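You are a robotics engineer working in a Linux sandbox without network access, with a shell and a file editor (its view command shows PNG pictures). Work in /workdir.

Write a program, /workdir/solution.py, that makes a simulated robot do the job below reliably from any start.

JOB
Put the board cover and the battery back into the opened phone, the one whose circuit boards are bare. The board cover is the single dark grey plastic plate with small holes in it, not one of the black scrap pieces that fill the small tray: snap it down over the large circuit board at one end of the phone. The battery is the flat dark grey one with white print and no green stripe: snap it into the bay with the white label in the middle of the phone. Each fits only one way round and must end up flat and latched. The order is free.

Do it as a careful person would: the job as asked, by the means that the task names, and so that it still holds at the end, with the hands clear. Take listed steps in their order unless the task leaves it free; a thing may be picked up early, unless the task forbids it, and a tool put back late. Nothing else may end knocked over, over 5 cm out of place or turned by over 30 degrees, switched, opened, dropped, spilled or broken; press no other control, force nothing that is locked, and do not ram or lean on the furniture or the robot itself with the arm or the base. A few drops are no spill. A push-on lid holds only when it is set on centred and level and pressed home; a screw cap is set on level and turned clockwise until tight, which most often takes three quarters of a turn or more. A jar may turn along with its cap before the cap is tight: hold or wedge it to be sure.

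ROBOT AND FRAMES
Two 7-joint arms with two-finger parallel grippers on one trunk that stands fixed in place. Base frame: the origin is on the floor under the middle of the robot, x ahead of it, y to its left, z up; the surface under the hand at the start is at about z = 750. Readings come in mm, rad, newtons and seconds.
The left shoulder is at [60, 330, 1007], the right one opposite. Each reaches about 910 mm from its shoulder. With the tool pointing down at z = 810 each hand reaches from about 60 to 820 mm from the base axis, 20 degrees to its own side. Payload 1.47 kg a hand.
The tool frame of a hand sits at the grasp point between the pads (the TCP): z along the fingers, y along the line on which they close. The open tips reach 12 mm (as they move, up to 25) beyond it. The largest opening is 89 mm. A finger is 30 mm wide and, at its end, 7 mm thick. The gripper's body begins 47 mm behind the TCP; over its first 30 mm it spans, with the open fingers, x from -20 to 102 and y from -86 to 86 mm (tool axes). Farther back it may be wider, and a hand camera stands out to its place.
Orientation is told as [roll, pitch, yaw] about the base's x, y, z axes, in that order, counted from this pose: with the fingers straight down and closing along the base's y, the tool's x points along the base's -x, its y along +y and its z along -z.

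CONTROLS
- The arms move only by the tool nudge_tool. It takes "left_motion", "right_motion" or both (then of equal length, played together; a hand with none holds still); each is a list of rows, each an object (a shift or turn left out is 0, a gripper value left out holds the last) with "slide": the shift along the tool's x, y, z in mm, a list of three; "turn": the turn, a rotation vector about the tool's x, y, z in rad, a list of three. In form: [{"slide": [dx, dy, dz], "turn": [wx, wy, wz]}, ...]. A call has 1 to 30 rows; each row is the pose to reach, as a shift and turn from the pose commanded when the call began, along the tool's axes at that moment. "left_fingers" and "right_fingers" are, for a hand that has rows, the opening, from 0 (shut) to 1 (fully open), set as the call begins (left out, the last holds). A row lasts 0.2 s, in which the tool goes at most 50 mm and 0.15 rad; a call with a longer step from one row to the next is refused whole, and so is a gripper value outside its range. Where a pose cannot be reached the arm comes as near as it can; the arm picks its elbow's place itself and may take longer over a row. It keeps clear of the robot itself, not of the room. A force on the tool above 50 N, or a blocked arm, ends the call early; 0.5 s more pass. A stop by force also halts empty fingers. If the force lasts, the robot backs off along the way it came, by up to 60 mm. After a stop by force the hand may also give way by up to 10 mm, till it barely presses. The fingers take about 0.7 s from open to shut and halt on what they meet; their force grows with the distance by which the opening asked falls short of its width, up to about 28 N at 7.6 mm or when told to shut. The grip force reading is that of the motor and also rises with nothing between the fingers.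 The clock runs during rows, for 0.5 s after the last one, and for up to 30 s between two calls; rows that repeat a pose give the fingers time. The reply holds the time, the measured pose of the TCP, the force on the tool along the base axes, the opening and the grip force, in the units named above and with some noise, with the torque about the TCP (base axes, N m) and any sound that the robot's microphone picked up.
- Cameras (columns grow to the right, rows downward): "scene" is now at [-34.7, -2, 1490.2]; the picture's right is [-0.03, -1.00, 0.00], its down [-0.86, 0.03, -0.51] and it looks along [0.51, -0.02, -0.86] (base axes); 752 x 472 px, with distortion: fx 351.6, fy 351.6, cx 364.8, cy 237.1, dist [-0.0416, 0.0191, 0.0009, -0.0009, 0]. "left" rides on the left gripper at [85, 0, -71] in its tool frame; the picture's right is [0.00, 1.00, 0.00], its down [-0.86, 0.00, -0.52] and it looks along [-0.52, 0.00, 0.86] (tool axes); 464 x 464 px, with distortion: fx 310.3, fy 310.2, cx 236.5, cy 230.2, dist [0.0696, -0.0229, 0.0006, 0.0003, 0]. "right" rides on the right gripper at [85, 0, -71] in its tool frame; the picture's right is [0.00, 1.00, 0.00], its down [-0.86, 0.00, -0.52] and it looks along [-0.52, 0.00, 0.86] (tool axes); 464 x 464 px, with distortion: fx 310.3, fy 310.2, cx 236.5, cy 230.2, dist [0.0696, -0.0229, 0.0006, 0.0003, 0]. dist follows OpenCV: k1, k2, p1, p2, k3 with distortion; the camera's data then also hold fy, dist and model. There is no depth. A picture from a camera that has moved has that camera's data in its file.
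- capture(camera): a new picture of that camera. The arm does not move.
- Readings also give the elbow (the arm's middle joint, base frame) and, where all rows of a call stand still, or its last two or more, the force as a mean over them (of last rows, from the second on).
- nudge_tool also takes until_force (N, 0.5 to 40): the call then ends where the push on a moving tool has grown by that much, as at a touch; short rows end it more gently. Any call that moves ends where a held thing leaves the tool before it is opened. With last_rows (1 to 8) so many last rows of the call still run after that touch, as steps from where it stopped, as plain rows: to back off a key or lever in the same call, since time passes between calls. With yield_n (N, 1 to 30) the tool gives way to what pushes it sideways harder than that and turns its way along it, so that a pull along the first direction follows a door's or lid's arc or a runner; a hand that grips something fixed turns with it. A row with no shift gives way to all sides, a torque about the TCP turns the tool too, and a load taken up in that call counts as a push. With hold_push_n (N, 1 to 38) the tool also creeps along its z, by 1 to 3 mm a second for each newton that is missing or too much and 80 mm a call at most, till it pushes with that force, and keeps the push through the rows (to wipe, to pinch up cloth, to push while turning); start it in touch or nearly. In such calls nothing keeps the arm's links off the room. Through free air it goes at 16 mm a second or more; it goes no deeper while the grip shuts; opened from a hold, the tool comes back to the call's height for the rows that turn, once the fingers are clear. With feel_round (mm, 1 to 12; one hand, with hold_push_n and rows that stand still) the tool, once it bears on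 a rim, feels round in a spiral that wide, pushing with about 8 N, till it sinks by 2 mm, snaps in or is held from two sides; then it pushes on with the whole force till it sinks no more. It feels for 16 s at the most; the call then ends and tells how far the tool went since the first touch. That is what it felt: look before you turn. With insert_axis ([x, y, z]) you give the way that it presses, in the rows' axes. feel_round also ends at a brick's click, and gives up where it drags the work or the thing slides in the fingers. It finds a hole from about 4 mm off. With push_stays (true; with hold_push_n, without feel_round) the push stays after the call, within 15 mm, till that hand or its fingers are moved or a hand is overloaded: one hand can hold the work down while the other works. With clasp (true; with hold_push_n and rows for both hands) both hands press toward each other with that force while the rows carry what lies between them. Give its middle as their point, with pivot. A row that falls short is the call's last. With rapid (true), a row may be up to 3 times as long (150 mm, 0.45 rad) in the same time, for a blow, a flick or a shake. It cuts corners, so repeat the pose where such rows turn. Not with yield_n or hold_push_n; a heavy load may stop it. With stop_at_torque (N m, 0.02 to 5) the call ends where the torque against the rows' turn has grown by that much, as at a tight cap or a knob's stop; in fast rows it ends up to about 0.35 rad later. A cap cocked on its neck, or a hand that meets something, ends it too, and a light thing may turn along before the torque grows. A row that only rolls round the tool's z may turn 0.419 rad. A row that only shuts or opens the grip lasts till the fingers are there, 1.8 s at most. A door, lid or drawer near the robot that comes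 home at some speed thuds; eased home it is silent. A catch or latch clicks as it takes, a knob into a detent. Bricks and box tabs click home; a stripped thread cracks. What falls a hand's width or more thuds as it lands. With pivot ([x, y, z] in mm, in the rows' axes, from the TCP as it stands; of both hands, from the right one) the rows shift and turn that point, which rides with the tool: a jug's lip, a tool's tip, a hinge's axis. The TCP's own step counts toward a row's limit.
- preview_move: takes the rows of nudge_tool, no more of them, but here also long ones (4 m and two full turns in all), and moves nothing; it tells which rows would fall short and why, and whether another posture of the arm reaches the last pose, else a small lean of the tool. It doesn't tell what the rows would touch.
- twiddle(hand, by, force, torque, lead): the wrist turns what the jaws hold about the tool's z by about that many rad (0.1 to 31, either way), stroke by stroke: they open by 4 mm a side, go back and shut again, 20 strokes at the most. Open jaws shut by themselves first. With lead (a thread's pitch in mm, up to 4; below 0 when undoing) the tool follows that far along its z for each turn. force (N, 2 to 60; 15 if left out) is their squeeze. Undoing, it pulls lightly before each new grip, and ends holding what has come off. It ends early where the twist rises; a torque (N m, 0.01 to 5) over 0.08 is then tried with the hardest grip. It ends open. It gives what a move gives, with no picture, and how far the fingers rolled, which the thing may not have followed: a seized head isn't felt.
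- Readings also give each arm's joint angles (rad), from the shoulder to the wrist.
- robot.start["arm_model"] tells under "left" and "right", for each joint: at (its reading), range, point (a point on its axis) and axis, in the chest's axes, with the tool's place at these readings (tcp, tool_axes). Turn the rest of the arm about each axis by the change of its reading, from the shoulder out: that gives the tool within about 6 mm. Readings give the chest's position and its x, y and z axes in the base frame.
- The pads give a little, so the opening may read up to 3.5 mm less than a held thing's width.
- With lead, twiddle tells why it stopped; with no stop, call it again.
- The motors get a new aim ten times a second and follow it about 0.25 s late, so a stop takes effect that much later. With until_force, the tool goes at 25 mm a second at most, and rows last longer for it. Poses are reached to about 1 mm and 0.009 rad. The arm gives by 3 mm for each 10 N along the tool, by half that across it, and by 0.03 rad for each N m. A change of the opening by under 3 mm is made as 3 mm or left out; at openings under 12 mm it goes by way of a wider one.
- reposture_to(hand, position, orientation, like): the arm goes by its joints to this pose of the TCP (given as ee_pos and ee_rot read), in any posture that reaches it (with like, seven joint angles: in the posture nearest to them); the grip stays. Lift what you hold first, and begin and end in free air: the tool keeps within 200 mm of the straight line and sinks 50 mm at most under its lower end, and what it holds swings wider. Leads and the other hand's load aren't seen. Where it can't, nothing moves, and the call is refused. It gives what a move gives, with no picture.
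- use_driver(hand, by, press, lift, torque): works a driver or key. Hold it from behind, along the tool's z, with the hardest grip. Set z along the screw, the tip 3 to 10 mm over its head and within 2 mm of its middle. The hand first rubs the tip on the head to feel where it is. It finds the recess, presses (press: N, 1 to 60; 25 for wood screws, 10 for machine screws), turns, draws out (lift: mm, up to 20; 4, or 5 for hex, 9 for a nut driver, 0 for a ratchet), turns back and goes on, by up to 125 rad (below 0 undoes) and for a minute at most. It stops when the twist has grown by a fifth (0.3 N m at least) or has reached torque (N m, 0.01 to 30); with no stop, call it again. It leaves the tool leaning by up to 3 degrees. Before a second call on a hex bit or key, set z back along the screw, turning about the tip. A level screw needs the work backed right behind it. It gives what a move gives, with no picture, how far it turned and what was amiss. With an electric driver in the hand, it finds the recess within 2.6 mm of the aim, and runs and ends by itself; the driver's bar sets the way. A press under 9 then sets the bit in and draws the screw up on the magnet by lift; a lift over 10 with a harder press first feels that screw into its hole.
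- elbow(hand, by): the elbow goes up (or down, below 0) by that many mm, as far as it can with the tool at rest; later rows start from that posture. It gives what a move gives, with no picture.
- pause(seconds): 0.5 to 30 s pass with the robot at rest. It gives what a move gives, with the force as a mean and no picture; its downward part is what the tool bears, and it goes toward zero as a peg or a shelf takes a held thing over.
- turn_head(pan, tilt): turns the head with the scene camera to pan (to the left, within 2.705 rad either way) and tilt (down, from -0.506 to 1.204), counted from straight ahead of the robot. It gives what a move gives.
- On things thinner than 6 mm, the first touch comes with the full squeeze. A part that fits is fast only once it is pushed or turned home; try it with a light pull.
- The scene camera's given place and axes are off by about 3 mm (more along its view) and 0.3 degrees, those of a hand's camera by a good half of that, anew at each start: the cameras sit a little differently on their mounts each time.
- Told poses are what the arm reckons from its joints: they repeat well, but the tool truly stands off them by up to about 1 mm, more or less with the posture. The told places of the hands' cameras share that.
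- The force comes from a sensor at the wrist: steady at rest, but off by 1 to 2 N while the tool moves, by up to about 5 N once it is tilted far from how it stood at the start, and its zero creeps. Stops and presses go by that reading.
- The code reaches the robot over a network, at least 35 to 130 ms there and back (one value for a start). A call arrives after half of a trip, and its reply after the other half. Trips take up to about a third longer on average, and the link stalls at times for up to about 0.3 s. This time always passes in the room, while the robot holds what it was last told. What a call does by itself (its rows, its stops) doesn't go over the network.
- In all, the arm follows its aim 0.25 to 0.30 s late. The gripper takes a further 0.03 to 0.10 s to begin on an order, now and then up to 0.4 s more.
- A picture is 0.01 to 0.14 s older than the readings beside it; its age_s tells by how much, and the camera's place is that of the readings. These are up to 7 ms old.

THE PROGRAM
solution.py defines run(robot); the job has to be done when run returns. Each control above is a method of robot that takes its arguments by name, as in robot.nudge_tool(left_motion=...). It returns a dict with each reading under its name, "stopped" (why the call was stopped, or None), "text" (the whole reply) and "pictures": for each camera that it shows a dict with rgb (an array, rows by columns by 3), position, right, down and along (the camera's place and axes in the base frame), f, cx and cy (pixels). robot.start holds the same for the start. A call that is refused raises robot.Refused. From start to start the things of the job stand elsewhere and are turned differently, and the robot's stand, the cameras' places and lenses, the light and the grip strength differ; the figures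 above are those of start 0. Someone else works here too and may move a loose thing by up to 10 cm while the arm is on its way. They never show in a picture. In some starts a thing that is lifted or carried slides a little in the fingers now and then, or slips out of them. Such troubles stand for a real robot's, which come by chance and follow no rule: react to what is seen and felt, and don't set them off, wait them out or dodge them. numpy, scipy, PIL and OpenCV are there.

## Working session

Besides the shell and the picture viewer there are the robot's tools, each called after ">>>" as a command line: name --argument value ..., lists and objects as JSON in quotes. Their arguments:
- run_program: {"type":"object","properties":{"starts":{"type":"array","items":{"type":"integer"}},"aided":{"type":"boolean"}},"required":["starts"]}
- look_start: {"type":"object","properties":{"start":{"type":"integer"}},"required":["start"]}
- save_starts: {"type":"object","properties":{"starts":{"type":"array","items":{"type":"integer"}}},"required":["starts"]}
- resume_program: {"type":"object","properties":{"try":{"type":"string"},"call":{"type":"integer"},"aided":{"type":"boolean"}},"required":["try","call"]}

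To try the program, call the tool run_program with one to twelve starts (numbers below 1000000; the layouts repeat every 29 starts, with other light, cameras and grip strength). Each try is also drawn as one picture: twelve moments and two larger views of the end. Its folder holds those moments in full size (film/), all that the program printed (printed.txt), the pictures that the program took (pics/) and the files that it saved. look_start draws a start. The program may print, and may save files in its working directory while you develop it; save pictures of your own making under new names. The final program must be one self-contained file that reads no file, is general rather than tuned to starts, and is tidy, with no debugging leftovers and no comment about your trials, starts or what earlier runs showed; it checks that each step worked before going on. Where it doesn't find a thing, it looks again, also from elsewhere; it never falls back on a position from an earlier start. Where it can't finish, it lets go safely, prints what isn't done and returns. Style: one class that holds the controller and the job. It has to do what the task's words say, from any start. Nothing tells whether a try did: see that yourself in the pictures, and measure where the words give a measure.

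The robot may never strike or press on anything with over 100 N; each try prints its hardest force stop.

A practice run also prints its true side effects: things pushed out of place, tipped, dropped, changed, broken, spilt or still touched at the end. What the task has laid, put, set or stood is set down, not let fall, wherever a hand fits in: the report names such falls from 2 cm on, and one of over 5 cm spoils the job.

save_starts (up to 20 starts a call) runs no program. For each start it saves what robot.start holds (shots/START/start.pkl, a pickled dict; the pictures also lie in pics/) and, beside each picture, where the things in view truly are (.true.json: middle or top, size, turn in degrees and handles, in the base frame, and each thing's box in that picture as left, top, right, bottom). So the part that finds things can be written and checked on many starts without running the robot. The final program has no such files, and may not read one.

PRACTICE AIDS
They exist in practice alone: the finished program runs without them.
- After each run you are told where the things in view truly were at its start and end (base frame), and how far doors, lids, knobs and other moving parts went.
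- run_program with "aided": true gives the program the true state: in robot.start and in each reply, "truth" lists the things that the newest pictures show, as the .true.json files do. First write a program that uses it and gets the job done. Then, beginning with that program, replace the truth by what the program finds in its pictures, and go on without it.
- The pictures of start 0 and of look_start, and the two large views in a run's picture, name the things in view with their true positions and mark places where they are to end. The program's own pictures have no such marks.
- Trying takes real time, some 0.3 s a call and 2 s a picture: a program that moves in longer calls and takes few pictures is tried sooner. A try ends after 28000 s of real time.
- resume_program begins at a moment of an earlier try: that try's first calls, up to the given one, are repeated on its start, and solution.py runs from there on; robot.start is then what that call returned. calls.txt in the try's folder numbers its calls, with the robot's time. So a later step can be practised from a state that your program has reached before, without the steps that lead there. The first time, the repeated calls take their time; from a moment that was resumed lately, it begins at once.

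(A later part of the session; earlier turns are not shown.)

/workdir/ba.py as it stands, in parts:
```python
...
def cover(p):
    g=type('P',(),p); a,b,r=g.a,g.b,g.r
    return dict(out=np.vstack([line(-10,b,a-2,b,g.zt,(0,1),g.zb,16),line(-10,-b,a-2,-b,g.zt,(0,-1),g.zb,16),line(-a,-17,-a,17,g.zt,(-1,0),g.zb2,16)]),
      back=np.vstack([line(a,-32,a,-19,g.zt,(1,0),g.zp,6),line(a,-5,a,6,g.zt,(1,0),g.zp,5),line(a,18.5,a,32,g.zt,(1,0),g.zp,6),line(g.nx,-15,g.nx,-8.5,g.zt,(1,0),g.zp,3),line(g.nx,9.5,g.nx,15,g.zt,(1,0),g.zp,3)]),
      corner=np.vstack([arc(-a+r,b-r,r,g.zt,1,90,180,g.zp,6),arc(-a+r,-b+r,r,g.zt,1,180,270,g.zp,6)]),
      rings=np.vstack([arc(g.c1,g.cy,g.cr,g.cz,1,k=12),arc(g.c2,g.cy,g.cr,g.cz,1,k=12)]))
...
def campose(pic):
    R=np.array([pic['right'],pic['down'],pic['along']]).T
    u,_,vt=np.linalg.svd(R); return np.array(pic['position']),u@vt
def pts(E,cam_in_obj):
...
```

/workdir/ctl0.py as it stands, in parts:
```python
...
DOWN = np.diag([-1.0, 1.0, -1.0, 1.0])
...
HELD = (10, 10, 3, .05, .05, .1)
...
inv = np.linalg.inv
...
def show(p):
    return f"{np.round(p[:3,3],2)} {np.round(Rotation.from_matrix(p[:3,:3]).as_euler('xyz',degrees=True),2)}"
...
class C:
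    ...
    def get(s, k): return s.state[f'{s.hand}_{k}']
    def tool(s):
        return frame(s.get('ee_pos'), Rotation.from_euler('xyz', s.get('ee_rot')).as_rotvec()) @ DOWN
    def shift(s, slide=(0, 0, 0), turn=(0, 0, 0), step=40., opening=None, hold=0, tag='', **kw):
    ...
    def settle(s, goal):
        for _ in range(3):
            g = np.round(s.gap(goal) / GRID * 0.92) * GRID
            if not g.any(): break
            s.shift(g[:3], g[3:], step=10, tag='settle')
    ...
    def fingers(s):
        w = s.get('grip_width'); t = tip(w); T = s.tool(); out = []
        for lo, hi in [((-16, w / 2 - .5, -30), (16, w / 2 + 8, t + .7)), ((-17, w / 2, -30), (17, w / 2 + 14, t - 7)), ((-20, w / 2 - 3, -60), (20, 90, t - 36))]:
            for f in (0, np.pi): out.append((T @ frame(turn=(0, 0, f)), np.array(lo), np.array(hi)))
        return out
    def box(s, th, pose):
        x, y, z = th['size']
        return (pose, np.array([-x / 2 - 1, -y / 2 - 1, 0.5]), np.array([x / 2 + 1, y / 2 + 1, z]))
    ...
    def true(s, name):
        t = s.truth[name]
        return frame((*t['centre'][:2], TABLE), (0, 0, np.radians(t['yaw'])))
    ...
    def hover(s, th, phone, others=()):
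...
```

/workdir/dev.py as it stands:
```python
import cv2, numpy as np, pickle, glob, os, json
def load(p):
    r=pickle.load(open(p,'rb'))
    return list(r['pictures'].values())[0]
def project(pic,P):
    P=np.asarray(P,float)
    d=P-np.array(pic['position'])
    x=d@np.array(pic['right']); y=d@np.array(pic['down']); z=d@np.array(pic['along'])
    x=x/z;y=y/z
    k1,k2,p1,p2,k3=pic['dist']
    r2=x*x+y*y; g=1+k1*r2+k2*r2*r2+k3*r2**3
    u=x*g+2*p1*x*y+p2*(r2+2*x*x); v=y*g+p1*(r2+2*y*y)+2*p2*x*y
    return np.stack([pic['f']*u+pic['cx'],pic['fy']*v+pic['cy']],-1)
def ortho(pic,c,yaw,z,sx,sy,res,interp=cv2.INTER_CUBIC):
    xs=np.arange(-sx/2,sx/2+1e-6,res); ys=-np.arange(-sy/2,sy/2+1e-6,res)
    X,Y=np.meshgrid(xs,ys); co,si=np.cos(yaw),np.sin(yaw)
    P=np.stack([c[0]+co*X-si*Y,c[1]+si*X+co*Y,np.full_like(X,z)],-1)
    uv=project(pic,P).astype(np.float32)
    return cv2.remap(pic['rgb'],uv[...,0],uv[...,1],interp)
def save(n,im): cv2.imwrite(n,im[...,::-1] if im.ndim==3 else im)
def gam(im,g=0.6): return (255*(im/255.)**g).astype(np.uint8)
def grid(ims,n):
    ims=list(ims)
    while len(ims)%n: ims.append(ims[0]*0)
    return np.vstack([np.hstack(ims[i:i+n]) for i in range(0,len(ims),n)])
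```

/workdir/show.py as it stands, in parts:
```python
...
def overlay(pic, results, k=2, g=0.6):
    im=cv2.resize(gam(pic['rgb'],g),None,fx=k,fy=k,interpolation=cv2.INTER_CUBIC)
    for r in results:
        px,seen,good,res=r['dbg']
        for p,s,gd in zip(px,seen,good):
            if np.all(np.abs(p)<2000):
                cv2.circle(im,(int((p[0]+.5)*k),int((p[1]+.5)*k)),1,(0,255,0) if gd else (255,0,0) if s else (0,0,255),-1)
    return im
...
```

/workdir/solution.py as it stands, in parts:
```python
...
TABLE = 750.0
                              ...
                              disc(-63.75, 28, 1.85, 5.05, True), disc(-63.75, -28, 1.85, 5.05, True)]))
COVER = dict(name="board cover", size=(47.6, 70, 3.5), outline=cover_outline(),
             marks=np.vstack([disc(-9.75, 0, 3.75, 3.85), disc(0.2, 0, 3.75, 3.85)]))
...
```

```bash
cd /workdir && cp vis.py vis_old.py && cat > vis.py <<'EOF'
"""Snaps the board cover and the battery back into the opened phone.

Lengths are in mm, poses are 4 x 4 matrices in the base frame. A thing's own frame lies in the middle of
its foot; in the assembled phone all three frames point the same way, x toward the small circuit board.
"""
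import cv2
import numpy as np
from numpy.linalg import inv, norm
from scipy.ndimage import gaussian_filter1d, map_coordinates
from scipy.spatial.transform import Rotation


def frame(xyz=(0, 0, 0), turn=(0, 0, 0)):
    """Pose from a place and a rotation vector."""
    pose = np.eye(4)
    pose[:3, :3] = Rotation.from_rotvec(turn).as_matrix()
    pose[:3, 3] = xyz
    return pose


def spin(yaw):
    return frame(turn=(0, 0, yaw))


def apply(pose, points):
    return points @ pose[:3, :3].T + pose[:3, 3]


def yaw_of(pose):
    return np.arctan2(-pose[0, 1], pose[1, 1])


# What the things look like. An edge is a row: x, y, z, normal x, normal y, foot z, kind. The normal points
# to the brighter side. An outline that faces the camera shows at its foot, or is unusable if that is NaN.
# Relief is matt on glossy, so its brighter side changes with the light.
OUTLINE, PRINT, RELIEF = range(3)


def line(start, end, z, kind=PRINT, foot=None):
    """Straight edge, brighter to its right."""
    span = np.subtract(end, start)
    count = round(norm(span) / 1.5)
    normal = span[::-1] * [1, -1] / (norm(span) + 1e-9)
    rows = [[*(start + span * (k + 0.5) / count), z, *normal, z if foot is None else foot, kind] for k in range(count)]
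    return np.reshape(rows, (-1, 7))


def patch(x0, x1, y0, y1, z, radius=0.0, kind=PRINT, foot=None):
    """Edges of a rounded rectangle: a dark body if they are its outline, else a bright mark."""
    corners = np.array([(x1, y1), (x0, y1), (x0, y0), (x1, y0)]) - radius * np.array([(1, 1), (-1, 1), (-1, -1), (1, -1)])
    count = int(np.ceil(radius * 1.2))
    rows = []
    for side, outward in enumerate(np.array([(0, 1), (-1, 0), (0, -1), (1, 0)])):
        for angle in (side + (np.arange(count) + 0.5) / max(count, 1)) * np.pi / 2:
            normal = np.array([np.cos(angle), np.sin(angle)])
            rows.append([*(corners[side] + radius * normal), z, *normal, z if foot is None else foot, kind])
        rows += list(line(corners[side] + radius * outward, corners[(side + 1) % 4] + radius * outward, z, kind, foot))
    return np.array(rows) * (1 if kind == OUTLINE else [1, 1, 1, -1, -1, 1, 1])


def disc(x, y, radius, z, kind=PRINT):
    return patch(x - radius, x + radius, y - radius, y + radius, z, radius, kind)


def cover_edges():
    """Round corners at -x and two notches at +x; only the ribs reach down to the foot."""
    rounded = patch(-23.8, 99, -35, 35, 3.5, 7.15, OUTLINE, 1.15)
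    square = patch(-99, 23.8, -35, 35, 3.5, 0, OUTLINE, 1.15)
    rows = np.vstack([rounded[rounded[:, 0] < 0], square[square[:, 0] > 0]])
    x, y = rows[:, 0], rows[:, 1]
    rows[(abs(y) > 34.9) & (x > -12), 5] = 0.0
    rows[(x < -23.7) & (abs(y) < 19), 5] = 0.5
    rows[(x > 23.7) & ((abs(y - 12) < 4.3) | (abs(y + 11.6) < 5.2)), 0] = 22.1
    return np.vstack([rows, disc(-9.8, 0, 3.7, 3.85, RELIEF), disc(0.2, 0, 3.7, 3.85, RELIEF),
                      disc(-4.8, 0, 10.8, 3.5, RELIEF), disc(-4.8, 0, 9.8, 3.5, RELIEF),
                      patch(4.35, 9.65, 1.3, 13.8, 3.35, 2.6, RELIEF), patch(4.75, 10.05, -23.7, -12.2, 3.35, 2.6, RELIEF),
                      patch(3.3, 13.9, 19.15, 21.8, 3.5, 0, RELIEF), disc(12.2, 15.9, 1.45, 3.35, RELIEF)])


def with_cover(phone, cover):
    """The phone as it looks once the cover hides its large circuit board."""
    own, added = phone["edges"], cover["edges"].copy()
    added = added[(added[:, 0] < 22) | (added[:, 6] == RELIEF)]
    added[:, :3] += cover["seat"]
    added[:, 5] = np.where(added[:, 6] == RELIEF, added[:, 2], np.nan)
    return dict(phone, edges=np.vstack([own[own[:, 0] > -23], added]))


PHONE = dict(name="phone", size=(142, 72, 5.05), edges=np.vstack([
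    patch(-71, 71, -36, 36, 5.05, 10, OUTLINE, np.nan), patch(-3.2, 31, -16.2, 16, 3.2),
    patch(55.5, 61.25, -3.25, 7.9, 5), patch(62.1, 64.8, -14.95, -13.65, 5), patch(62.05, 64.85, -18.05, -16.65, 5),
    disc(66, 22, 1.7, 5), disc(66, -22, 1.7, 5), disc(55.1, 30.8, 1.7, 5), disc(55, -30.85, 1.65, 5),
    line((51.7, -22), (51.7, 26), 5.05), patch(-45, -33, 28.3, 30.3, 5), disc(-27, 0, 2.1, 5),
    disc(-27, 30.85, 2, 5), patch(-49, -38.8, 1.9, 11.8, 6.1), line((-51.45, -28), (-51.45, -6), 6.1),
    line((-50.45, 20), (-50.45, 13), 6.1)]))
COVER = dict(name="board cover", size=(47.6, 70, 3.5), seat=(-46.75, 0, 5.05), edges=cover_edges())
BATTERY = dict(name="battery", size=(73, 64, 4.6), seat=(13.9, 0, 3.2), edges=np.vstack([
    patch(-36.5, 36.5, -32, 32, 4.6, 0, OUTLINE, 0), patch(-34.65, -31.15, 17.1, 29.1, 4.65),
    patch(17.2, 26.55, 15.1, 24.5, 4.6, 2), patch(-29, -10.05, 21.3, 26, 4.6), line((32.5, -8), (32.5, 14), 4.6),
    line((34, -27.6), (-34, -27.6), 4.55, RELIEF)]))


def project(picture, points):
    axes = np.array([picture["right"], picture["down"], picture["along"]])
    x, y, depth = np.moveaxis((points - picture["position"]) @ axes.T, -1, 0)
    depth = np.maximum(depth, 0.5 * np.hypot(x, y) + 1e-6)
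    x, y = x / depth, y / depth
    k1, k2, p1, p2, k3 = picture["dist"]
    r2 = x * x + y * y
    gain = 1 + r2 * (k1 + r2 * (k2 + r2 * k3))
    u = x * gain + 2 * p1 * x * y + p2 * (r2 + 2 * x * x)
    v = y * gain + p1 * (r2 + 2 * y * y) + 2 * p2 * x * y
    return np.stack([picture["f"] * u + picture["cx"], picture["fy"] * v + picture["cy"]], -1)


def light(picture):
    return ((picture["rgb"] / 255.0) ** 2.2 @ [0.3, 0.59, 0.11]).astype(np.float32)


def in_sight(picture, points, boxes):
    """Which points are in the picture and behind none of the boxes (pose, low corner, high corner)."""
    pixels = project(picture, points)
    height, width = picture["rgb"].shape[:2]
    seen = ((pixels > 3) & (pixels < [width - 4, height - 4])).all(-1)
    for pose, low, high in boxes:
        eye = apply(inv(pose), np.array(picture["position"]))
        ray = apply(inv(pose), points) - eye + 1e-9
        a, b = (low - eye) / ray, (high - eye) / ray
        enter, leave = np.minimum(a, b).max(-1), np.maximum(a, b).min(-1)
        seen &= (enter > leave) | (enter > 1) | (leave < 0)
    return seen


def edge_points(edges, eye):
    """Where the edges show from the eye, in the thing's frame, and which of them are usable from there."""
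    facing = ((eye[:2] - edges[:, :2]) * edges[:, 3:5]).sum(1) > 0
    heights = np.where(facing, edges[:, 5], edges[:, 2])
    return np.c_[edges[:, :2], np.nan_to_num(heights, nan=2.0)], ~np.isnan(heights)


def candidates(picture, thing, guess, reach, turn, cell, boxes, count):
    """Poses within reach and turn of the guess where the picture's slopes, seen from above, match the edges."""
    edges, top = thing["edges"], thing["size"][2]
    radius = np.hypot(*thing["size"][:2]) / 2
    half = int((radius + 6) / cell)
    xs, ys = (cell * np.arange(-int(r / cell) - half, int(r / cell) + half + 1) for r in reach)
    grid = np.stack(np.meshgrid(xs, ys, top, indexing="ij"), -1)[:, :, 0]
    pixels = project(picture, apply(guess, grid)).astype(np.float32)
    above = np.log(cv2.remap(cv2.GaussianBlur(light(picture), (0, 0), 0.6), pixels, None, cv2.INTER_LINEAR) + 0.01)
    dx, dy = np.gradient(cv2.GaussianBlur(above, (0, 0), 0.8))
    seen = cv2.erode(in_sight(picture, apply(guess, grid), boxes).astype(np.uint8), np.ones((3, 3)))
    strength, angle = seen * np.hypot(dx, dy) / (np.hypot(dx, dy) + 0.08), np.arctan2(dy, dx)
    slopes = np.stack([strength * wave(k * angle) for k in (1, 2) for wave in (np.cos, np.sin)], -1).astype(np.float32)
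    eye = apply(inv(guess), np.array(picture["position"]))
    found = []
    for yaw in np.linspace(-turn, turn, 2 * int(np.ceil(turn * radius / (2 * cell))) + 1):
        points = apply(spin(yaw), edge_points(edges, apply(spin(-yaw), eye))[0])
        points = eye + (points - eye) * (top - eye[2]) / (points[:, 2:] - eye[2])
        cells = np.clip(np.round(points[:, :2] / cell).astype(int) + half, 0, 2 * half)
        heading = np.arctan2(edges[:, 4], edges[:, 3]) + yaw
        stencil = np.zeros((2 * half + 1, 2 * half + 1, 4), np.float32)
        np.add.at(stencil, tuple(cells.T), np.stack([((edges[:, 6] == RELIEF) == (k == 2)) * wave(k * heading)
                                                     for k in (1, 2) for wave in (np.cos, np.sin)], -1))
        _, best, _, (column, row) = cv2.minMaxLoc(cv2.matchTemplate(slopes, stencil, cv2.TM_CCORR))
        found.append((best, yaw, grid[row + half, column + half, :2]))
    kept = []
    for _, yaw, place in sorted(found, key=lambda item: -item[0]):
        if all(norm(place - other) > 15 or np.cos(yaw - heading) < 0.9 for heading, other in kept):
            kept.append((yaw, place))
    return [guess @ frame((*place, 0), (0, 0, yaw)) for yaw, place in kept[:count]]


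def edge_offsets(image, pixels, normals, either_way, span):
    """How far along each normal the strongest step in brightness lies, and whether there is one."""
    steps = np.arange(-span - 2, span + 2.01, 0.25)
    places = pixels[:, None] + steps[:, None] * normals[:, None]
    along = normals[:, None, ::-1] * [1, -1]
    profile = np.mean([map_coordinates(image, np.moveaxis(places + k * along, -1, 0)[::-1], order=1, mode="nearest")
                       for k in (-1, 0, 1)], axis=0)
    rise = gaussian_filter1d(profile, 2.4, order=1) * 4
    rise[either_way] = abs(rise[either_way])
    before, here, after = rise[:, 7:-9], rise[:, 8:-8], rise[:, 9:-7]
    contrast = np.where((here >= before) & (here > after), here / (profile[:, 8:-8] + 0.004), 0)
    best = np.arange(len(pixels)), contrast.argmax(1)
    bend = np.minimum(before[best] - 2 * here[best] + after[best], -1e-12)
    sharp = contrast[best] > 0.04
    return np.where(sharp, steps[8:-8][best[1]] + 0.125 * (before[best] - after[best]) / bend, 0), sharp


def fit(picture, thing, guess, slack, boxes, spans=(3, 2, 1.25, 1.25)):
    """Lays the thing's edges on those of the picture; slack is how far its pose may be from the guess.

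    Gives the pose, the number of marks in sight and the shares of outline and marks that match.
    """
    edges, image, change = thing["edges"], light(picture), np.zeros(6)
    stiffness = np.diag(1 / np.square(slack))

    def moved(by):
        return guess @ frame(by[:3], by[3:])

    for span in spans:
        points, usable = edge_points(edges, apply(inv(moved(change)), np.array(picture["position"])))
        pixels = project(picture, apply(moved(change), points))
        tangents = project(picture, apply(moved(change), points + edges[:, [4, 3, 2]] * [-0.1, 0.1, 0])) - pixels
        normals = tangents[:, ::-1] * [-1, 1] / norm(tangents, axis=1, keepdims=True)
        seen = usable & in_sight(picture, apply(moved(change), points), boxes)
        offsets, sharp = edge_offsets(image, pixels, normals, edges[:, 6] == RELIEF, span)
        slopes = np.stack([((project(picture, apply(moved(change + 1e-4 * axis), points)) - pixels) * normals).sum(1)
                           for axis in np.eye(6)], 1) / 1e-4
        step = np.zeros(6)
        for scale in np.geomspace(span / 1.5, span / 5, 8):
            weights = (seen & sharp) / (1 + ((offsets - slopes @ step) / scale) ** 2) ** 2 / (2 * scale) ** 2
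            step = np.linalg.solve(slopes.T @ (slopes * weights[:, None]) + stiffness,
                                   slopes.T @ (weights * offsets) - stiffness @ change)
        change = change + step
    good, mark = seen & sharp & (abs(offsets - slopes @ step) < 0.6), edges[:, 6] != OUTLINE
    return dict(pose=moved(change), seen=(seen & mark).sum(), outline=(good & ~mark).sum() / max((seen & ~mark).sum(), 1),
                marks=(good & mark).sum() / max((seen & mark).sum(), 1), dbg=(pixels, seen, good, offsets - slopes @ step))


def refine(picture, thing, guess, slack, boxes, reach=(5, 5), turn=0.06):
    """The fit from the best match close to the guess."""
    return fit(picture, thing, candidates(picture, thing, guess, reach, turn, 0.6, boxes, 1)[0], slack, boxes)
EOF
cat > /tmp/t.py <<'EOF'
import time
exec(open('vis.py').read()); TABLE=750; exec(open('ctl0.py').read())
from show import overlay, save, grid
PC=with_cover(PHONE,COVER)
def sh(n,a): print('  ',n,show(a['pose']),a['seen'],round(a['outline'],2),round(a['marks'],2))
ims=[]
import glob
for n in ['012_start0/hover','012_start0/t0_0','012_start0/t0_-2','012_start0/t2_0','012_start0/t1_0','012_start0/t-1_0','012_start0/t-2_0','011_start0/ttery_hover','011_start0/above','011_start0/pressed']:
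    r=pickle.load(open(f'runs/{n}.pkl','rb'))
    class R: start=r['readings']
    c=C(R); pic=r['pictures']['left']
    tr={t['name']:t for t in r['truth']}
    print(n,[ (t['centre'],t.get('yaw')) for t in r['truth'][:2]])
    held=DOWN@frame((-1.21,-1.0,-17.84),(0,0,np.pi if '012' in n else 0))
    part=c.tool()@held
    t0=time.time()
    a=refine(pic,BATTERY,part,HELD,c.fingers(),(8,3),.03)
    t=tr['opened phone']
    phone=frame((*t['centre'][:2],753.6),(0,0,np.radians(t['yaw'])))@frame((2,-2,0),(0,0,.02))
    b=refine(pic,PC,phone,(30,30,.3,.004,.004,.3),c.fingers()+[c.box(BATTERY,a['pose'])])
    sh('bat',a); sh('ph',b); print('   held',show(DOWN@inv(c.tool())@a['pose']),'rel',show(inv(b['pose'])@a['pose']),round(time.time()-t0,2))
    if n in('012_start0/t-2_0','011_start0/ttery_hover'): ims.append(overlay(pic,[a,b]))
save('v/a.png',grid(ims,2))
EOF
python < /tmp/t.py
```

```text
012_start0/hover [([598.0, 82.0, 753.0], 117.0), ([593.0, 94.0, 765.0], 117.0)]
   bat [589.69  99.12 766.42] [  0.81  -1.02 117.27] 140 0.44 0.59
   ph [597.24  81.5  753.7 ] [  0.2    0.15 116.6 ] 294 0.88 0.82
   held [ -6.49  -0.84 -17.9 ] [   1.61    0.07 -179.65] rel [19.1  -1.09 12.78] [ 0.61 -1.16  0.67] 0.31
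012_start0/t0_0 [([597.0, 82.0, 753.0], 116.0), ([592.0, 93.0, 761.0], 117.0)]
   bat [588.88  95.92 762.97] [ -0.46  -2.14 117.53] 140 0.26 0.49
   ph [595.86  80.87 753.72] [  0.07   0.2  116.28] 326 0.89 0.79
   held [ -4.52  -1.11 -17.19] [   0.36   -1.18 -179.01] rel [16.55 -0.39  9.31] [-0.54 -2.34  1.26] 0.27
012_start0/t0_-2 [([598.0, 82.0, 753.0], 116.0), ([594.0, 95.0, 761.0], 117.0)]
   bat [590.82  96.81 762.69] [ -1.34  -2.14 117.61] 140 0.31 0.63
   ph [596.32  80.71 753.54] [  0.08   0.2  116.28] 326 0.88 0.76
   held [ -3.86  -1.23 -17.36] [  -0.29   -1.19 -178.93] rel [16.83 -2.19  9.21] [-1.42 -2.34  1.33] 0.27
012_start0/t2_0 [([598.0, 82.0, 753.0], 116.0), ([592.0, 95.0, 757.0], 117.0)]
   bat [589.37  95.34 758.83] [ -0.27  -1.1  117.22] 140 0.27 0.57
   ph [596.44  81.21 753.66] [  0.11   0.17 116.27] 294 0.9 0.83
   held [ -1.87  -1.33 -17.6 ] [   0.26   -0.08 -179.29] rel [15.78  0.09  5.22] [-0.38 -1.27  0.96] 0.3
012_start0/t1_0 [([598.0, 82.0, 753.0], 117.0), ([592.0, 95.0, 757.0], 117.0)]
   bat [589.96  94.51 759.02] [ -0.49  -1.73 117.41] 140 0.09 0.65
   ph [596.63  81.19 753.69] [  0.17   0.14 116.37] 326 0.89 0.72
   held [ -1.06  -1.31 -17.39] [   0.04   -0.7  -179.11] rel [14.89  0.07  5.37] [-0.66 -1.86  1.05] 0.28
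012_start0/t-1_0 [([599.0, 80.0, 753.0], 117.0), ([593.0, 92.0, 757.0], 117.0)]
   bat [593.54  93.13 758.56] [ -0.24  -2.37 117.54] 140 0.2 0.38
   ph [598.03  78.96 753.84] [  0.2    0.16 116.54] 326 0.89 0.75
   held [ -0.76   1.1  -17.76] [   0.29   -1.35 -178.99] rel [14.67 -2.31  4.78] [-0.45 -2.53  1.01] 0.27
012_start0/t-2_0 [([599.0, 79.0, 753.0], 117.0), ([593.0, 91.0, 757.0], 117.0)]
   bat [592.2   90.63 758.27] [ -3.4    0.19 116.83] 140 0.06 0.65
   ph [598.32  78.23 753.76] [  0.18   0.12 116.74] 326 0.89 0.74
   held [ -0.32  -0.96 -18.13] [  -2.88    1.21 -179.68] rel [13.82 -0.1   4.54] [-3.58  0.06  0.09] 0.29
011_start0/ttery_hover [([604.0, 84.0, 753.0], 120.0), ([591.0, 95.0, 760.0], 117.0)]
   bat [592.19  92.92 761.15] [ -0.02  -0.26 116.91] 140 0.51 0.64
   ph [604.26  82.85 753.95] [ -0.13   0.23 119.48] 254 0.72 0.71
   held [ -1.63   0.   -17.65] [-0.19 -0.26  0.03] rel [14.68  5.54  7.27] [ 0.13 -0.49 -2.57] 0.29
011_start0/above [([604.0, 85.0, 753.0], 119.0), ([596.0, 101.0, 758.0], 119.0)]
   bat [596.36  99.64 758.77] [ -0.16  -0.94 119.45] 140 0.35 0.69
   ph [604.52  84.23 753.74] [ -0.11   0.28 119.22] 246 0.76 0.7
   held [ -0.37  -0.09 -17.83] [-0.16 -0.89  0.21] rel [17.41 -0.41  5.11] [-0.05 -1.22  0.23] 0.29
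011_start0/pressed [([605.0, 86.0, 753.0], 119.0), ([596.0, 101.0, 757.0], 120.0)]
   bat [596.59 100.42 758.2 ] [  0.04  -1.62 119.41] 140 0.4 0.85
   ph [605.48  84.87 753.82] [ -0.09   0.21 119.29] 246 0.76 0.7
   held [ -0.11  -0.07 -17.7 ] [-0.07 -1.62  0.13] rel [17.91  0.14  4.45] [ 0.13 -1.83  0.12] 0.27
```

View /workdir/v/a.png

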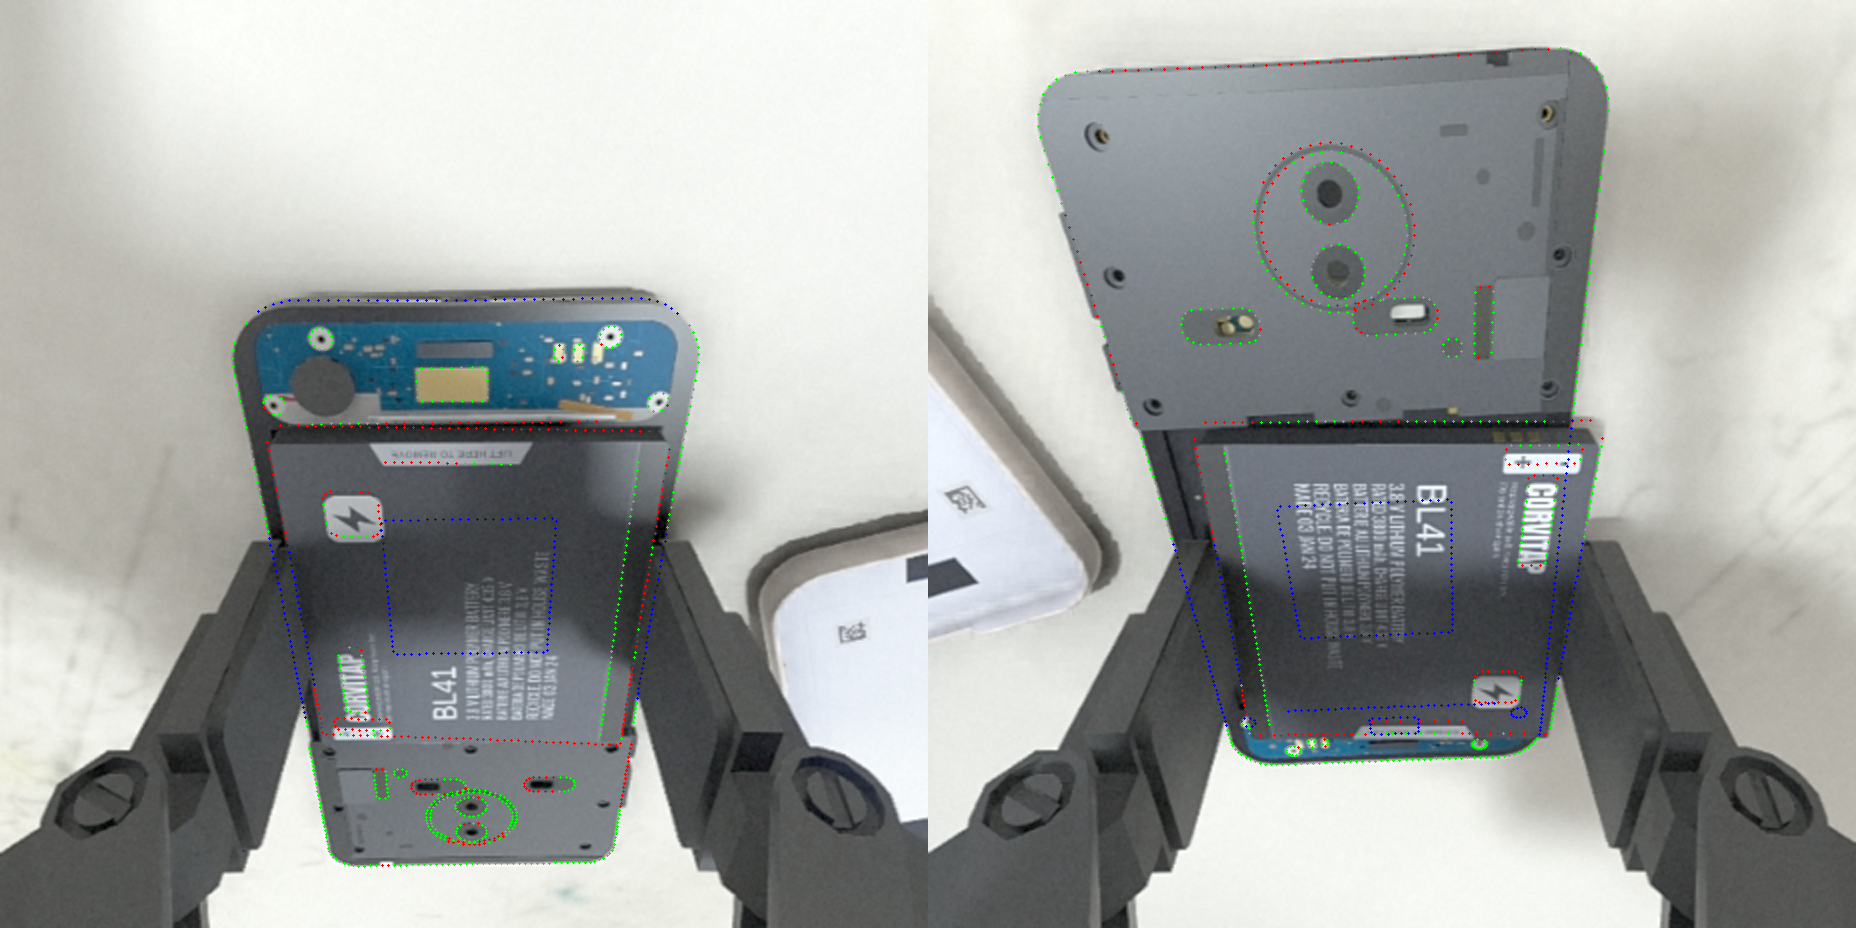

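```bash
cd /workdir && python - <<'EOF'
s=open('vis.py').read()
s=s.replace('''                      disc(-4.8, 0, 10.8, 3.5, RELIEF), disc(-4.8, 0, 9.8, 3.5, RELIEF),
''','''                      disc(-4.8, 0, 10.7, 3.5) * [1, 1, 1, -1, -1, 1, 1], disc(-4.8, 0, 9.9, 3.5),
''')
s=s.replace('''    added = added[(added[:, 0] < 22) | (added[:, 6] == RELIEF)]''','''    added = added[added[:, 0] < 22]''')
s=s.replace('''    added[:, 5] = np.where(added[:, 6] == RELIEF, added[:, 2], np.nan)''','''    added[:, 5] = np.where(added[:, 6] == OUTLINE, np.nan, added[:, 2])''')
s=s.replace('''PHONE = dict(''','''def marks_of(thing):
    """The thing without its outline, which misleads against a dark ground."""
    return dict(thing, edges=thing["edges"][thing["edges"][:, 6] != OUTLINE])


PHONE = dict(''')
open('vis.py','w').write(s)
t=open('/tmp/t.py').read()
t=t.replace("refine(pic,BATTERY,","refine(pic,marks_of(BATTERY),").replace("sh('bat',a); sh('ph',b); print('   held'","print('  ',round(a['marks'],2),round(b['marks'],2),round(b['outline'],2),'held'")
t+='''
for n in ['cover_lift','cover_hover','above','touch','pressed']:
    r=pickle.load(open(f'runs/010_start0/{n}.pkl','rb'))
    class R: start=r['readings']
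    c=C(R); pic=r['pictures']['left']
    part=c.tool()@DOWN@frame((2.3,-.8,-19.8),(0,0,np.pi/2))
    for th in (COVER,marks_of(COVER)):
        a=refine(pic,th,part,HELD,c.fingers(),(3,8),.03)
        print(n,a['seen'],round(a['outline'],2),round(a['marks'],2),'held',show(DOWN@inv(c.tool())@a['pose']))
'''
open('/tmp/t.py','w').write(t)
EOF
python < /tmp/t.py | grep -v '^01'
```

```text
   0.99 0.77 0.93 held [  0.14  -0.84 -18.22] [   0.12    0.16 -179.69] rel [12.5  -1.14 12.3 ] [-0.87 -1.06  0.64] 0.28
   0.99 0.75 0.91 held [  0.39  -0.74 -18.13] [   0.6     1.44 -179.77] rel [11.66 -0.8   8.27] [-0.26  0.27  0.46] 0.28
   0.99 0.74 0.91 held [  0.4   -0.84 -18.2 ] [   0.8     1.6  -179.77] rel [12.59 -2.62  8.29] [-0.3   0.43  0.45] 0.27
   0.99 0.77 0.9 held [  0.37  -1.09 -18.14] [   0.82    1.7  -179.8 ] rel [13.59 -0.16  4.62] [0.18 0.52 0.43] 0.27
   0.99 0.71 0.89 held [  0.4   -1.01 -18.13] [   0.78    1.7  -179.8 ] rel [13.44 -0.24  4.6 ] [0.11 0.53 0.33] 0.26
   0.99 0.71 0.89 held [  0.62  -1.03 -17.86] [   0.86    1.7  -179.78] rel [13.28 -0.19  4.6 ] [0.21 0.51 0.19] 0.28
   0.99 0.73 0.89 held [  0.03  -0.75 -18.07] [   0.82    1.67 -179.77] rel [13.46 -0.31  4.59] [ 0.15  0.51 -0.01] 0.27
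   0.98 0.92 0.72 held [ -0.06  -0.03 -17.66] [ 0.27 -0.16  0.03] rel [16.23  5.46  7.27] [ 0.52 -0.39 -2.57] 0.27
   0.98 0.9 0.76 held [  0.39  -0.18 -18.02] [ 0.13 -0.21  0.01] rel [18.15 -0.47  4.93] [ 0.18 -0.55  0.02] 0.26
   0.98 0.9 0.76 held [  0.3   -0.08 -17.8 ] [-0.24 -1.26  0.06] rel [18.28  0.15  4.36] [-0.11 -1.47  0.06] 0.26
cover_lift 216 0.62 0.94 held [  0.35  -0.77 -19.7 ] [ 0.26  0.67 89.91]
cover_lift 216 0.0 0.94 held [  0.5   -0.76 -19.81] [-0.03  0.57 89.97]
cover_hover 216 0.5 0.92 held [  0.7   -0.33 -19.86] [ 0.43  0.57 89.88]
cover_hover 216 0.0 0.93 held [  0.93  -0.33 -20.1 ] [-0.19  0.56 89.89]
above 216 0.43 0.92 held [  0.64  -0.67 -19.75] [ 0.4   0.54 89.9 ]
above 216 0.0 0.93 held [  0.77  -0.65 -19.86] [-0.03  0.23 89.96]
touch 216 0.45 0.92 held [  0.56  -0.33 -20.07] [ 0.45  0.57 89.84]
touch 216 0.0 0.94 held [  0.78  -0.33 -20.27] [-0.15  0.47 89.89]
pressed 216 0.45 0.93 held [  0.34  -0.52 -19.93] [ 0.38  0.64 89.86]
pressed 216 0.0 0.92 held [  0.66  -0.53 -20.22] [-0.18  0.58 89.96]
```

```bash
cd /workdir && grep -n capture runs/012_start0/calls.txt | head -8; python - <<'EOF'
import pickle
r=pickle.load(open('runs/012_start0/hover.pkl','rb'))
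p=r['pictures']['left']; print({k:v for k,v in p.items() if k!='rgb'}); print([k for k in r]); print(r['text'][:300]); print(r['readings']['left_ee_pos'],r['readings']['left_ee_rot'])
EOF
ls runs/012_start0/pics | head -5
cat > /tmp/body.py <<'EOF'
PC=with_cover(PHONE,COVER)
def measure(c,phone,tag=''):
    pic=c.robot.capture(camera=c.hand)['pictures'][c.hand]
    a=refine(pic,marks_of(BATTERY),c.tool()@c.held,HELD,c.fingers(),(5,2),.03)
    b=refine(pic,PC,phone,(30,30,.2,.002,.002,.3),c.fingers()+[c.box(BATTERY,a['pose'])])
    c.held=inv(c.tool())@a['pose']
    print('M',tag,'rel',show(inv(b['pose'])@a['pose']),'phone',show(b['pose'])[:24],round(a['marks'],2),round(b['marks'],2),'F',c.get('force'),c.state.get('heard',''))
    return frame((*b['pose'][:2,3],753.7),(0,0,yaw_of(b['pose'])))
def run(robot):
    c=C(robot,'left'); c.truth={t['name']:t for t in robot.start['truth']}
    c.state=robot.pause(seconds=0.5)
    phone=c.true('opened phone'); phone[2,3]=753.7
    c.held=DOWN@frame((0.14,-0.84,-18.2),(0,0,np.pi))
    phone=measure(c,phone,'hover')
    for dx,dy in [(2.5,0),(1.7,0),(1,0),(.3,2),(.3,1.3),(.3,.7),(.3,-2),(.3,-1.3),(.3,-.7)]:
        goal=phone@frame((13.7+dx,dy,10.5))@inv(c.held)
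        c.settle(goal)
        phone=measure(c,phone,f'---- {dx} {dy}')
        c.shift((0,0,-12),step=1,until_force=2.5,tag='touch')
        phone=measure(c,phone,'touch')
        c.shift((0,0,-8),step=1,until_force=8,tag='press')
        phone=measure(c,phone,'8 N')
        c.shift((0,0,6))
EOF
(cat vis.py; echo "TABLE=750"; cat ctl0.py /tmp/body.py) > solution.py
```

```text
3:3 4.7 s capture
12:12 14.0 s capture
16:16 19.2 s capture
19:19 21.0 s capture
21:21 23.0 s capture
27:27 37.5 s capture
30:30 40.7 s capture
36:36 51.7 s capture
{'position': array([554.2, 167.5, 858. ]), 'right': array([0.8917, 0.4525, 0.0143]), 'down': array([ 0.3854, -0.7754,  0.5003]), 'along': array([ 0.2374, -0.4406, -0.8657]), 'f': 310.3, 'cx': 236.5, 'cy': 230.2, 'fy': 310.2, 'dist': array([ 0.0696, -0.0229,  0.0006,  0.0003,  0.    ]), 'model': 'radial', 'age_s': 0.018}
['stopped', 'text', 'taken', 'truth', 'pictures', 'readings']
taken
[593.3, 93.3, 784.2] [0.014, 0.019, -1.101]
038_left.json
038_left.png
045_left.json
045_left.png
055_left.json
```

```bash
cd /workdir && grep -n capture runs/012_start0/calls.txt | sed -n 8,12p; cat runs/012_start0/pics/038_left.json; ls runs/012_start0/pics
```

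```text
36:36 51.7 s capture
44:44 60.0 s capture
48:48 64.3 s capture
53:53 68.0 s capture
59:59 73.2 s capture
{"position": [538.7, 2.1, 866.9], "right": [-0.4501, 0.893, 0.0055], "down": [0.7652, 0.3824, 0.5179], "along": [0.4604, 0.2373, -0.8555], "f": 310.3, "cx": 236.5, "cy": 230.2, "fy": 310.2, "dist": [0.0696, -0.0229, 0.0006, 0.0003, 0], "model": "radial", "age_s": 0.044}038_left.json
038_left.png
045_left.json
045_left.png
055_left.json
055_left.png
060_left.json
060_left.png
065_left.json
065_left.png
072_left.json
072_left.png
079_left.json
079_left.png
086_left.json
086_left.png
093_left.json
093_left.png
100_left.json
100_left.png
105_left.json
105_left.png
111_left.json
111_left.png
118_left.json
118_left.png
122_left.json
122_left.png
```

>>> resume_program --try "012_start0" --call 48 --aided true

```text
start 0: the program ran to its end; ended at 133 s after 69 calls; force stops 0; side effects: battery is still touched; picture: runs/013_start0/film.png
truly, at the start (base frame, mm): opened phone middle [595.0, 83.0, 753.0], turned 116.0 degrees; old phone battery middle [490.0, -100.0, 753.0], turned 90.0 degrees; black board cover middle [490.0, 100.0, 752.0], turned 90.0 degrees; metal spudger middle [631.0, -180.0, 754.0], turned -158.0 degrees; blue double brush middle [638.0, -153.0, 759.0], turned -63.0 degrees; curved tweezers middle [621.0, -230.0, 758.0], turned 138.0 degrees; curved tweezers leg middle [630.0, -229.0, 756.0], turned to -0.0 degrees (shut 0.0, open 6.0); speaker module middle [750.0, 330.0, 752.0], turned -90.0 degrees; precision screwdriver middle [694.0, -93.0, 757.0], turned -144.0 degrees; charger switch middle [625.0, -399.0, 770.0], slid to 0.0 (shut 0.0, open 14.0); white back cover middle [718.0, 96.0, 754.0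], turned 136.0 degrees; flat wooden brush middle [761.0, -166.0, 754.0], turned -7.0 degrees; bottle cap middle [839.0, -75.0, 901.0], turned -90.0 degrees; black desk bin middle [783.0, 502.0, 810.0], turned -90.0 degrees; screwdriver swivel middle [750.0, -52.0, 758.0], turned to 0.0 degrees (shut 0.0, open 360.0)
truly, at the end (base frame, mm): opened phone middle [597.0, 85.0, 753.0], turned 117.0 degrees; old phone battery middle [591.0, 98.0, 763.0], turned 117.0 degrees; phone power key middle [645.0, 73.0, 754.0], slid to -0.0 (shut 0.0, open 1.0); black board cover middle [618.0, 44.0, 757.0], turned 117.0 degrees; long volume key middle [652.0, 60.0, 754.0], slid to -0.0 (shut 0.0, open 1.0); white back cover middle [718.0, 96.0, 754.0], turned 136.0 degrees; precision screwdriver middle [694.0, -93.0, 757.0], turned -144.0 degrees; blue wiping cloth middle [826.0, 34.0, 770.0], its own corners [[803.0, 100.0, 751.0], [766.0, 3.0, 751.0], [855.0, -33.0, 782.0], [889.0, 63.0, 782.0]], 94% lying open; blue double brush middle [638.0, -153.0, 759.0], turned -63.0 degrees; metal spudger middle [631.0, -180.0, 754.0], turned -158.0 degrees; scrap board cover middle [885.0, 15.0, 762.0], turned 16.0 degrees; scrap speaker frame middle [887.0, 18.0, 766.0], turned -76.0 degrees; big yellow screwdriver middle [820.0, -147.0, 758.0], turned -6.0 degrees; alcohol bottle middle [839.0, -75.0, 850.0], turned -90.0 degrees; flat wooden brush middle [761.0, -166.0, 754.0], turned -7.0 degrees; new phone battery middle [500.0, -550.0, 753.0], turned -78.0 degrees
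truly, parts that move: curved tweezers leg turns from 0 (shut) to 6 (open) degrees: -0 at the start, -0 to -0 on the way, -0 at the end; charger switch slides from 0 (shut) to 14 (open) mm: 0 at the start, 0 to 0 on the way, 0 at the end; screwdriver swivel turns from 0 (shut) to 360 (open) degrees: 0 at the start, 0 to 0 on the way, 0 at the end; straight tweezers leg turns from 0 (shut) to 8 (open) degrees: -0 at the start, -0 to -0 on the way, -0 at the end; broad tweezers leg turns from 0 (shut) to 4 (open) degrees: -0 at the start, -0 to -0 on the way, -0 at the end; long volume key slides from 0 (shut) to 1 (open) mm: -0 at the start, -0 to -0 on the way, -0 at the end; phone power key slides from 0 (shut) to 1 (open) mm: -0 at the start, -0 to -0 on the way, -0 at the end
-0.01] w 63.5 27.8 stopped in row 8 (left hand): the force on the tool changed by as much as was asked; the c 
M touch rel [14.63 -3.74  5.04] [-0.2  -0.26 -0.27] phone [594.67  82.62 753.61] [ 0.99 0.75 F [-0.2, 0.0, 0.1] 
press [592.1, 97.7, 777.0] [0.005, 0.005, -1.101] F [-0.3, 0.2, 0.4] T [-0.02, -0.06, -0.01] w 63.5 27.2 stopped in row 6 (left hand): the force on the tool changed by as much as was asked; the c 
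M 8 N rel [14.27 -3.79  5.02] [-0.29 -0.3  -0.24] phone [594.66  82.65 753.65] [ 0.99 0.73 F [-0.3, 0.2, 0.4] 
 [591.8, 97.7, 782.6] [0.005, 0.005, -1.1] F [-0.2, 0.1, -0.7] T [-0.03, -0.04, -0.01] w 63.5 27.6  
settle [589.6, 96.9, 782.6] [0.005, 0.005, -1.1] F [-0.1, 0.0, -0.5] T [0.01, -0.02, -0.01] w 63.5 28.0  
M ---- 0.3 -1.3 rel [14.74 -1.35 10.7 ] [-0.27 -0.32 -0.25] phone [594.57  82.72 753.74] [ 0.99 0.73 F [-0.1, 0.0, -0.5] 
touch [589.6, 96.0, 776.5] [0.005, 0.005, -1.1] F [-0.2, 0.3, -0.1] T [-0.07, -0.03, 0.0] w 63.5 27.9 stopped in row 8 (left hand): the force on the tool changed by as much as was asked; the c 
M touch rel [13.28 -0.1   4.55] [-0.21 -0.29 -0.01] phone [594.71  83.63 753.57] [ 0.99 0.74 F [-0.2, 0.3, -0.1] 
press [590.2, 96.3, 776.3] [0.007, 0.0, -1.099] F [0.1, 0.5, 1.2] T [-0.08, 0.0, 0.0] w 63.5 27.6 stopped in row 7 (left hand): the force on the tool changed by as much as was asked; the c 
M 8 N rel [13.16 -0.31  4.37] [-0.2  -0.12  0.18] phone [595.3   83.7  753.58] [ 0.99 0.73 F [0.1, 0.5, 1.2] 
 [589.4, 96.3, 781.8] [0.007, 0.002, -1.099] F [-0.1, 0.4, -0.6] T [-0.06, -0.02, 0.0] w 63.5 28.1  
settle [590.7, 97.6, 782.7] [0.007, 0.0, -1.099] F [-0.2, 0.0, -0.4] T [0.0, -0.03, 0.0] w 63.5 27.5  
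M ---- 0.3 -0.7 rel [13.99 -2.12 10.78] [-0.34 -0.1  -0.16] phone [594.47  83.53 753.63] [ 0.99 0.74 F [-0.2, 0.0, -0.4] 
touch [590.2, 97.2, 776.7] [0.007, 0.002, -1.099] F [-0.2, 0.0, 0.5] T [0.02, -0.02, -0.01] w 63.5 28.1 stopped in row 8 (left hand): the force on the tool changed by as much as was asked; the c 
M touch rel [13.73 -0.    4.81] [-0.34 -0.17  0.89] phone [595.59  84.21 753.8 ] [ 0.99 0.7 F [-0.2, 0.0, 0.5] 
press [590.7, 97.3, 776.3] [0.005, 0.0, -1.1] F [0.0, 0.1, 0.6] T [-0.03, 0.04, 0.0] w 63.5 27.6 stopped in row 6 (left hand): the force on the tool changed by as much as was asked; the c 
M 8 N rel [13.64  0.02  4.48] [-0.23 -0.09  0.61] phone [596.12  84.38 753.77] [ 0.99 0.7 F [0.0, 0.1, 0.6] 
 [590.5, 97.2, 782.4] [0.007, 0.0, -1.099] F [-0.3, 0.2, -0.6] T [-0.04, -0.05, 0.0] w 63.5 27.5
```

```bash
cd /workdir && grep '^M' runs/013_start0/printed.txt | cut -c1-150
```

```text
M hover rel [12.84 -1.2  11.86] [-0.65 -1.06  0.64] phone [597.23  81.22 753.67] [ 0.99 0.72 F [-0.4, 0.1, -0.6] 
M ---- 2.5 0 rel [16.52 -0.84 10.47] [-0.22 -0.16  0.17] phone [597.36  81.32 753.72] [ 0.99 0.71 F [-0.2, 0.1, -0.4] 
M touch rel [16.55 -1.43  5.1 ] [-0.22 -0.18  0.15] phone [596.98  81.35 753.74] [ 0.99 0.78 F [-0.1, 0.1, -0.3] 
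M 8 N rel [16.3  -1.53  5.02] [-0.11 -0.28  0.15] phone [597.11  81.33 753.72] [ 0.99 0.78 F [0.1, 0.1, 0.2] 
M ---- 1.7 0 rel [14.68 -0.15 11.07] [-0.16 -0.22  0.12] phone [597.28  81.79 753.8 ] [ 0.99 0.71 F [-0.3, 0.1, -0.7] 
M touch rel [13.19 -0.21  4.51] [-0.11 -0.2   0.31] phone [596.78  83.05 753.67] [ 0.99 0.69 F [-0.1, 0.3, 0.4] 
M 8 N rel [13.62  0.39  4.41] [-0.07 -0.21  0.21] phone [597.12  83.   753.74] [ 0.99 0.73 F [0.5, 0.4, 0.9] 
M ---- 1 0 rel [14.66 -0.45 10.87] [-0.21 -0.18 -0.09] phone [596.8   82.92 753.68] [ 0.99 0.72 F [-0.2, 0.0, -0.8] 
M touch rel [13.17  0.19  4.48] [-0.1  -0.18  0.1 ] phone [596.91  83.84 753.74] [ 0.98 0.73 F [-0.3, 0.3, 0.5] 
M 8 N rel [13.08 -0.17  4.44] [-0.06 -0.16  0.2 ] phone [597.32  84.   753.73] [ 0.99 0.72 F [-0.3, 0.3, 1.1] 
M ---- 0.3 2 rel [14.27  0.78 11.43] [-0.17 -0.25 -0.75] phone [596.65  84.03 753.9 ] [ 0.99 0.72 F [-0.5, 0.1, -0.8] 
M touch rel [13.63 -0.39  5.04] [-0.12 -0.26 -1.21] phone [595.18  83.61 753.59] [ 0.99 0.73 F [-0.1, -0.2, -0.3] 
M 8 N rel [13.79 -0.16  4.87] [-0.02 -0.4  -0.94] phone [596.03  83.59 753.61] [ 0.99 0.73 F [-0.8, 0.1, 2.4] 
M ---- 0.3 1.3 rel [13.54  1.02 10.51] [-0.23 -0.28  0.2 ] phone [595.9   83.58 753.68] [ 0.99 0.71 F [-0.2, 0.1, -1.1] 
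M touch rel [13.4  -0.1   4.56] [-0.15 -0.28 -0.38] phone [594.65  82.94 753.79] [ 0.99 0.73 F [0.0, 0.1, 0.3] 
M 8 N rel [13.24 -0.28  4.42] [-0.1  -0.25 -0.04] phone [595.72  82.83 753.59] [ 0.99 0.72 F [0.0, 0.4, 1.2] 
M ---- 0.3 0.7 rel [13.58  0.24 10.95] [-0.25 -0.26 -0.2 ] phone [594.91  82.72 753.59] [ 0.99 0.72 F [-0.1, 0.2, -0.8] 
M touch rel [13.62 -0.21  4.5 ] [-0.18 -0.27 -0.16] phone [594.9   82.81 753.77] [ 0.99 0.7 F [0.1, 0.5, 0.4] 
M 8 N rel [13.28 -0.36  4.42] [-0.15 -0.24  0.09] phone [595.55  82.75 753.41] [ 0.99 0.74 F [-0.2, 0.4, 0.8] 
M ---- 0.3 -2 rel [14.23 -2.72 11.17] [-0.17 -0.27 -0.26] phone [594.65  82.55 753.66] [ 0.99 0.71 F [-0.2, 0.3, -0.6] 
M touch rel [14.63 -3.74  5.04] [-0.2  -0.26 -0.27] phone [594.67  82.62 753.61] [ 0.99 0.75 F [-0.2, 0.0, 0.1] 
M 8 N rel [14.27 -3.79  5.02] [-0.29 -0.3  -0.24] phone [594.66  82.65 753.65] [ 0.99 0.73 F [-0.3, 0.2, 0.4] 
M ---- 0.3 -1.3 rel [14.74 -1.35 10.7 ] [-0.27 -0.32 -0.25] phone [594.57  82.72 753.74] [ 0.99 0.73 F [-0.1, 0.0, -0.5] 
M touch rel [13.28 -0.1   4.55] [-0.21 -0.29 -0.01] phone [594.71  83.63 753.57] [ 0.99 0.74 F [-0.2, 0.3, -0.1] 
M 8 N rel [13.16 -0.31  4.37] [-0.2  -0.12  0.18] phone [595.3   83.7  753.58] [ 0.99 0.73 F [0.1, 0.5, 1.2] 
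M ---- 0.3 -0.7 rel [13.99 -2.12 10.78] [-0.34 -0.1  -0.16] phone [594.47  83.53 753.63] [ 0.99 0.74 F [-0.2, 0.0, -0.4] 
M touch rel [13.73 -0.    4.81] [-0.34 -0.17  0.89] phone [595.59  84.21 753.8 ] [ 0.99 0.7 F [-0.2, 0.0, 0.5] 
M 8 N rel [13.64  0.02  4.48] [-0.23 -0.09  0.61] phone [596.12  84.38 753.77] [ 0.99 0.7 F [0.0, 0.1, 0.6] 
```

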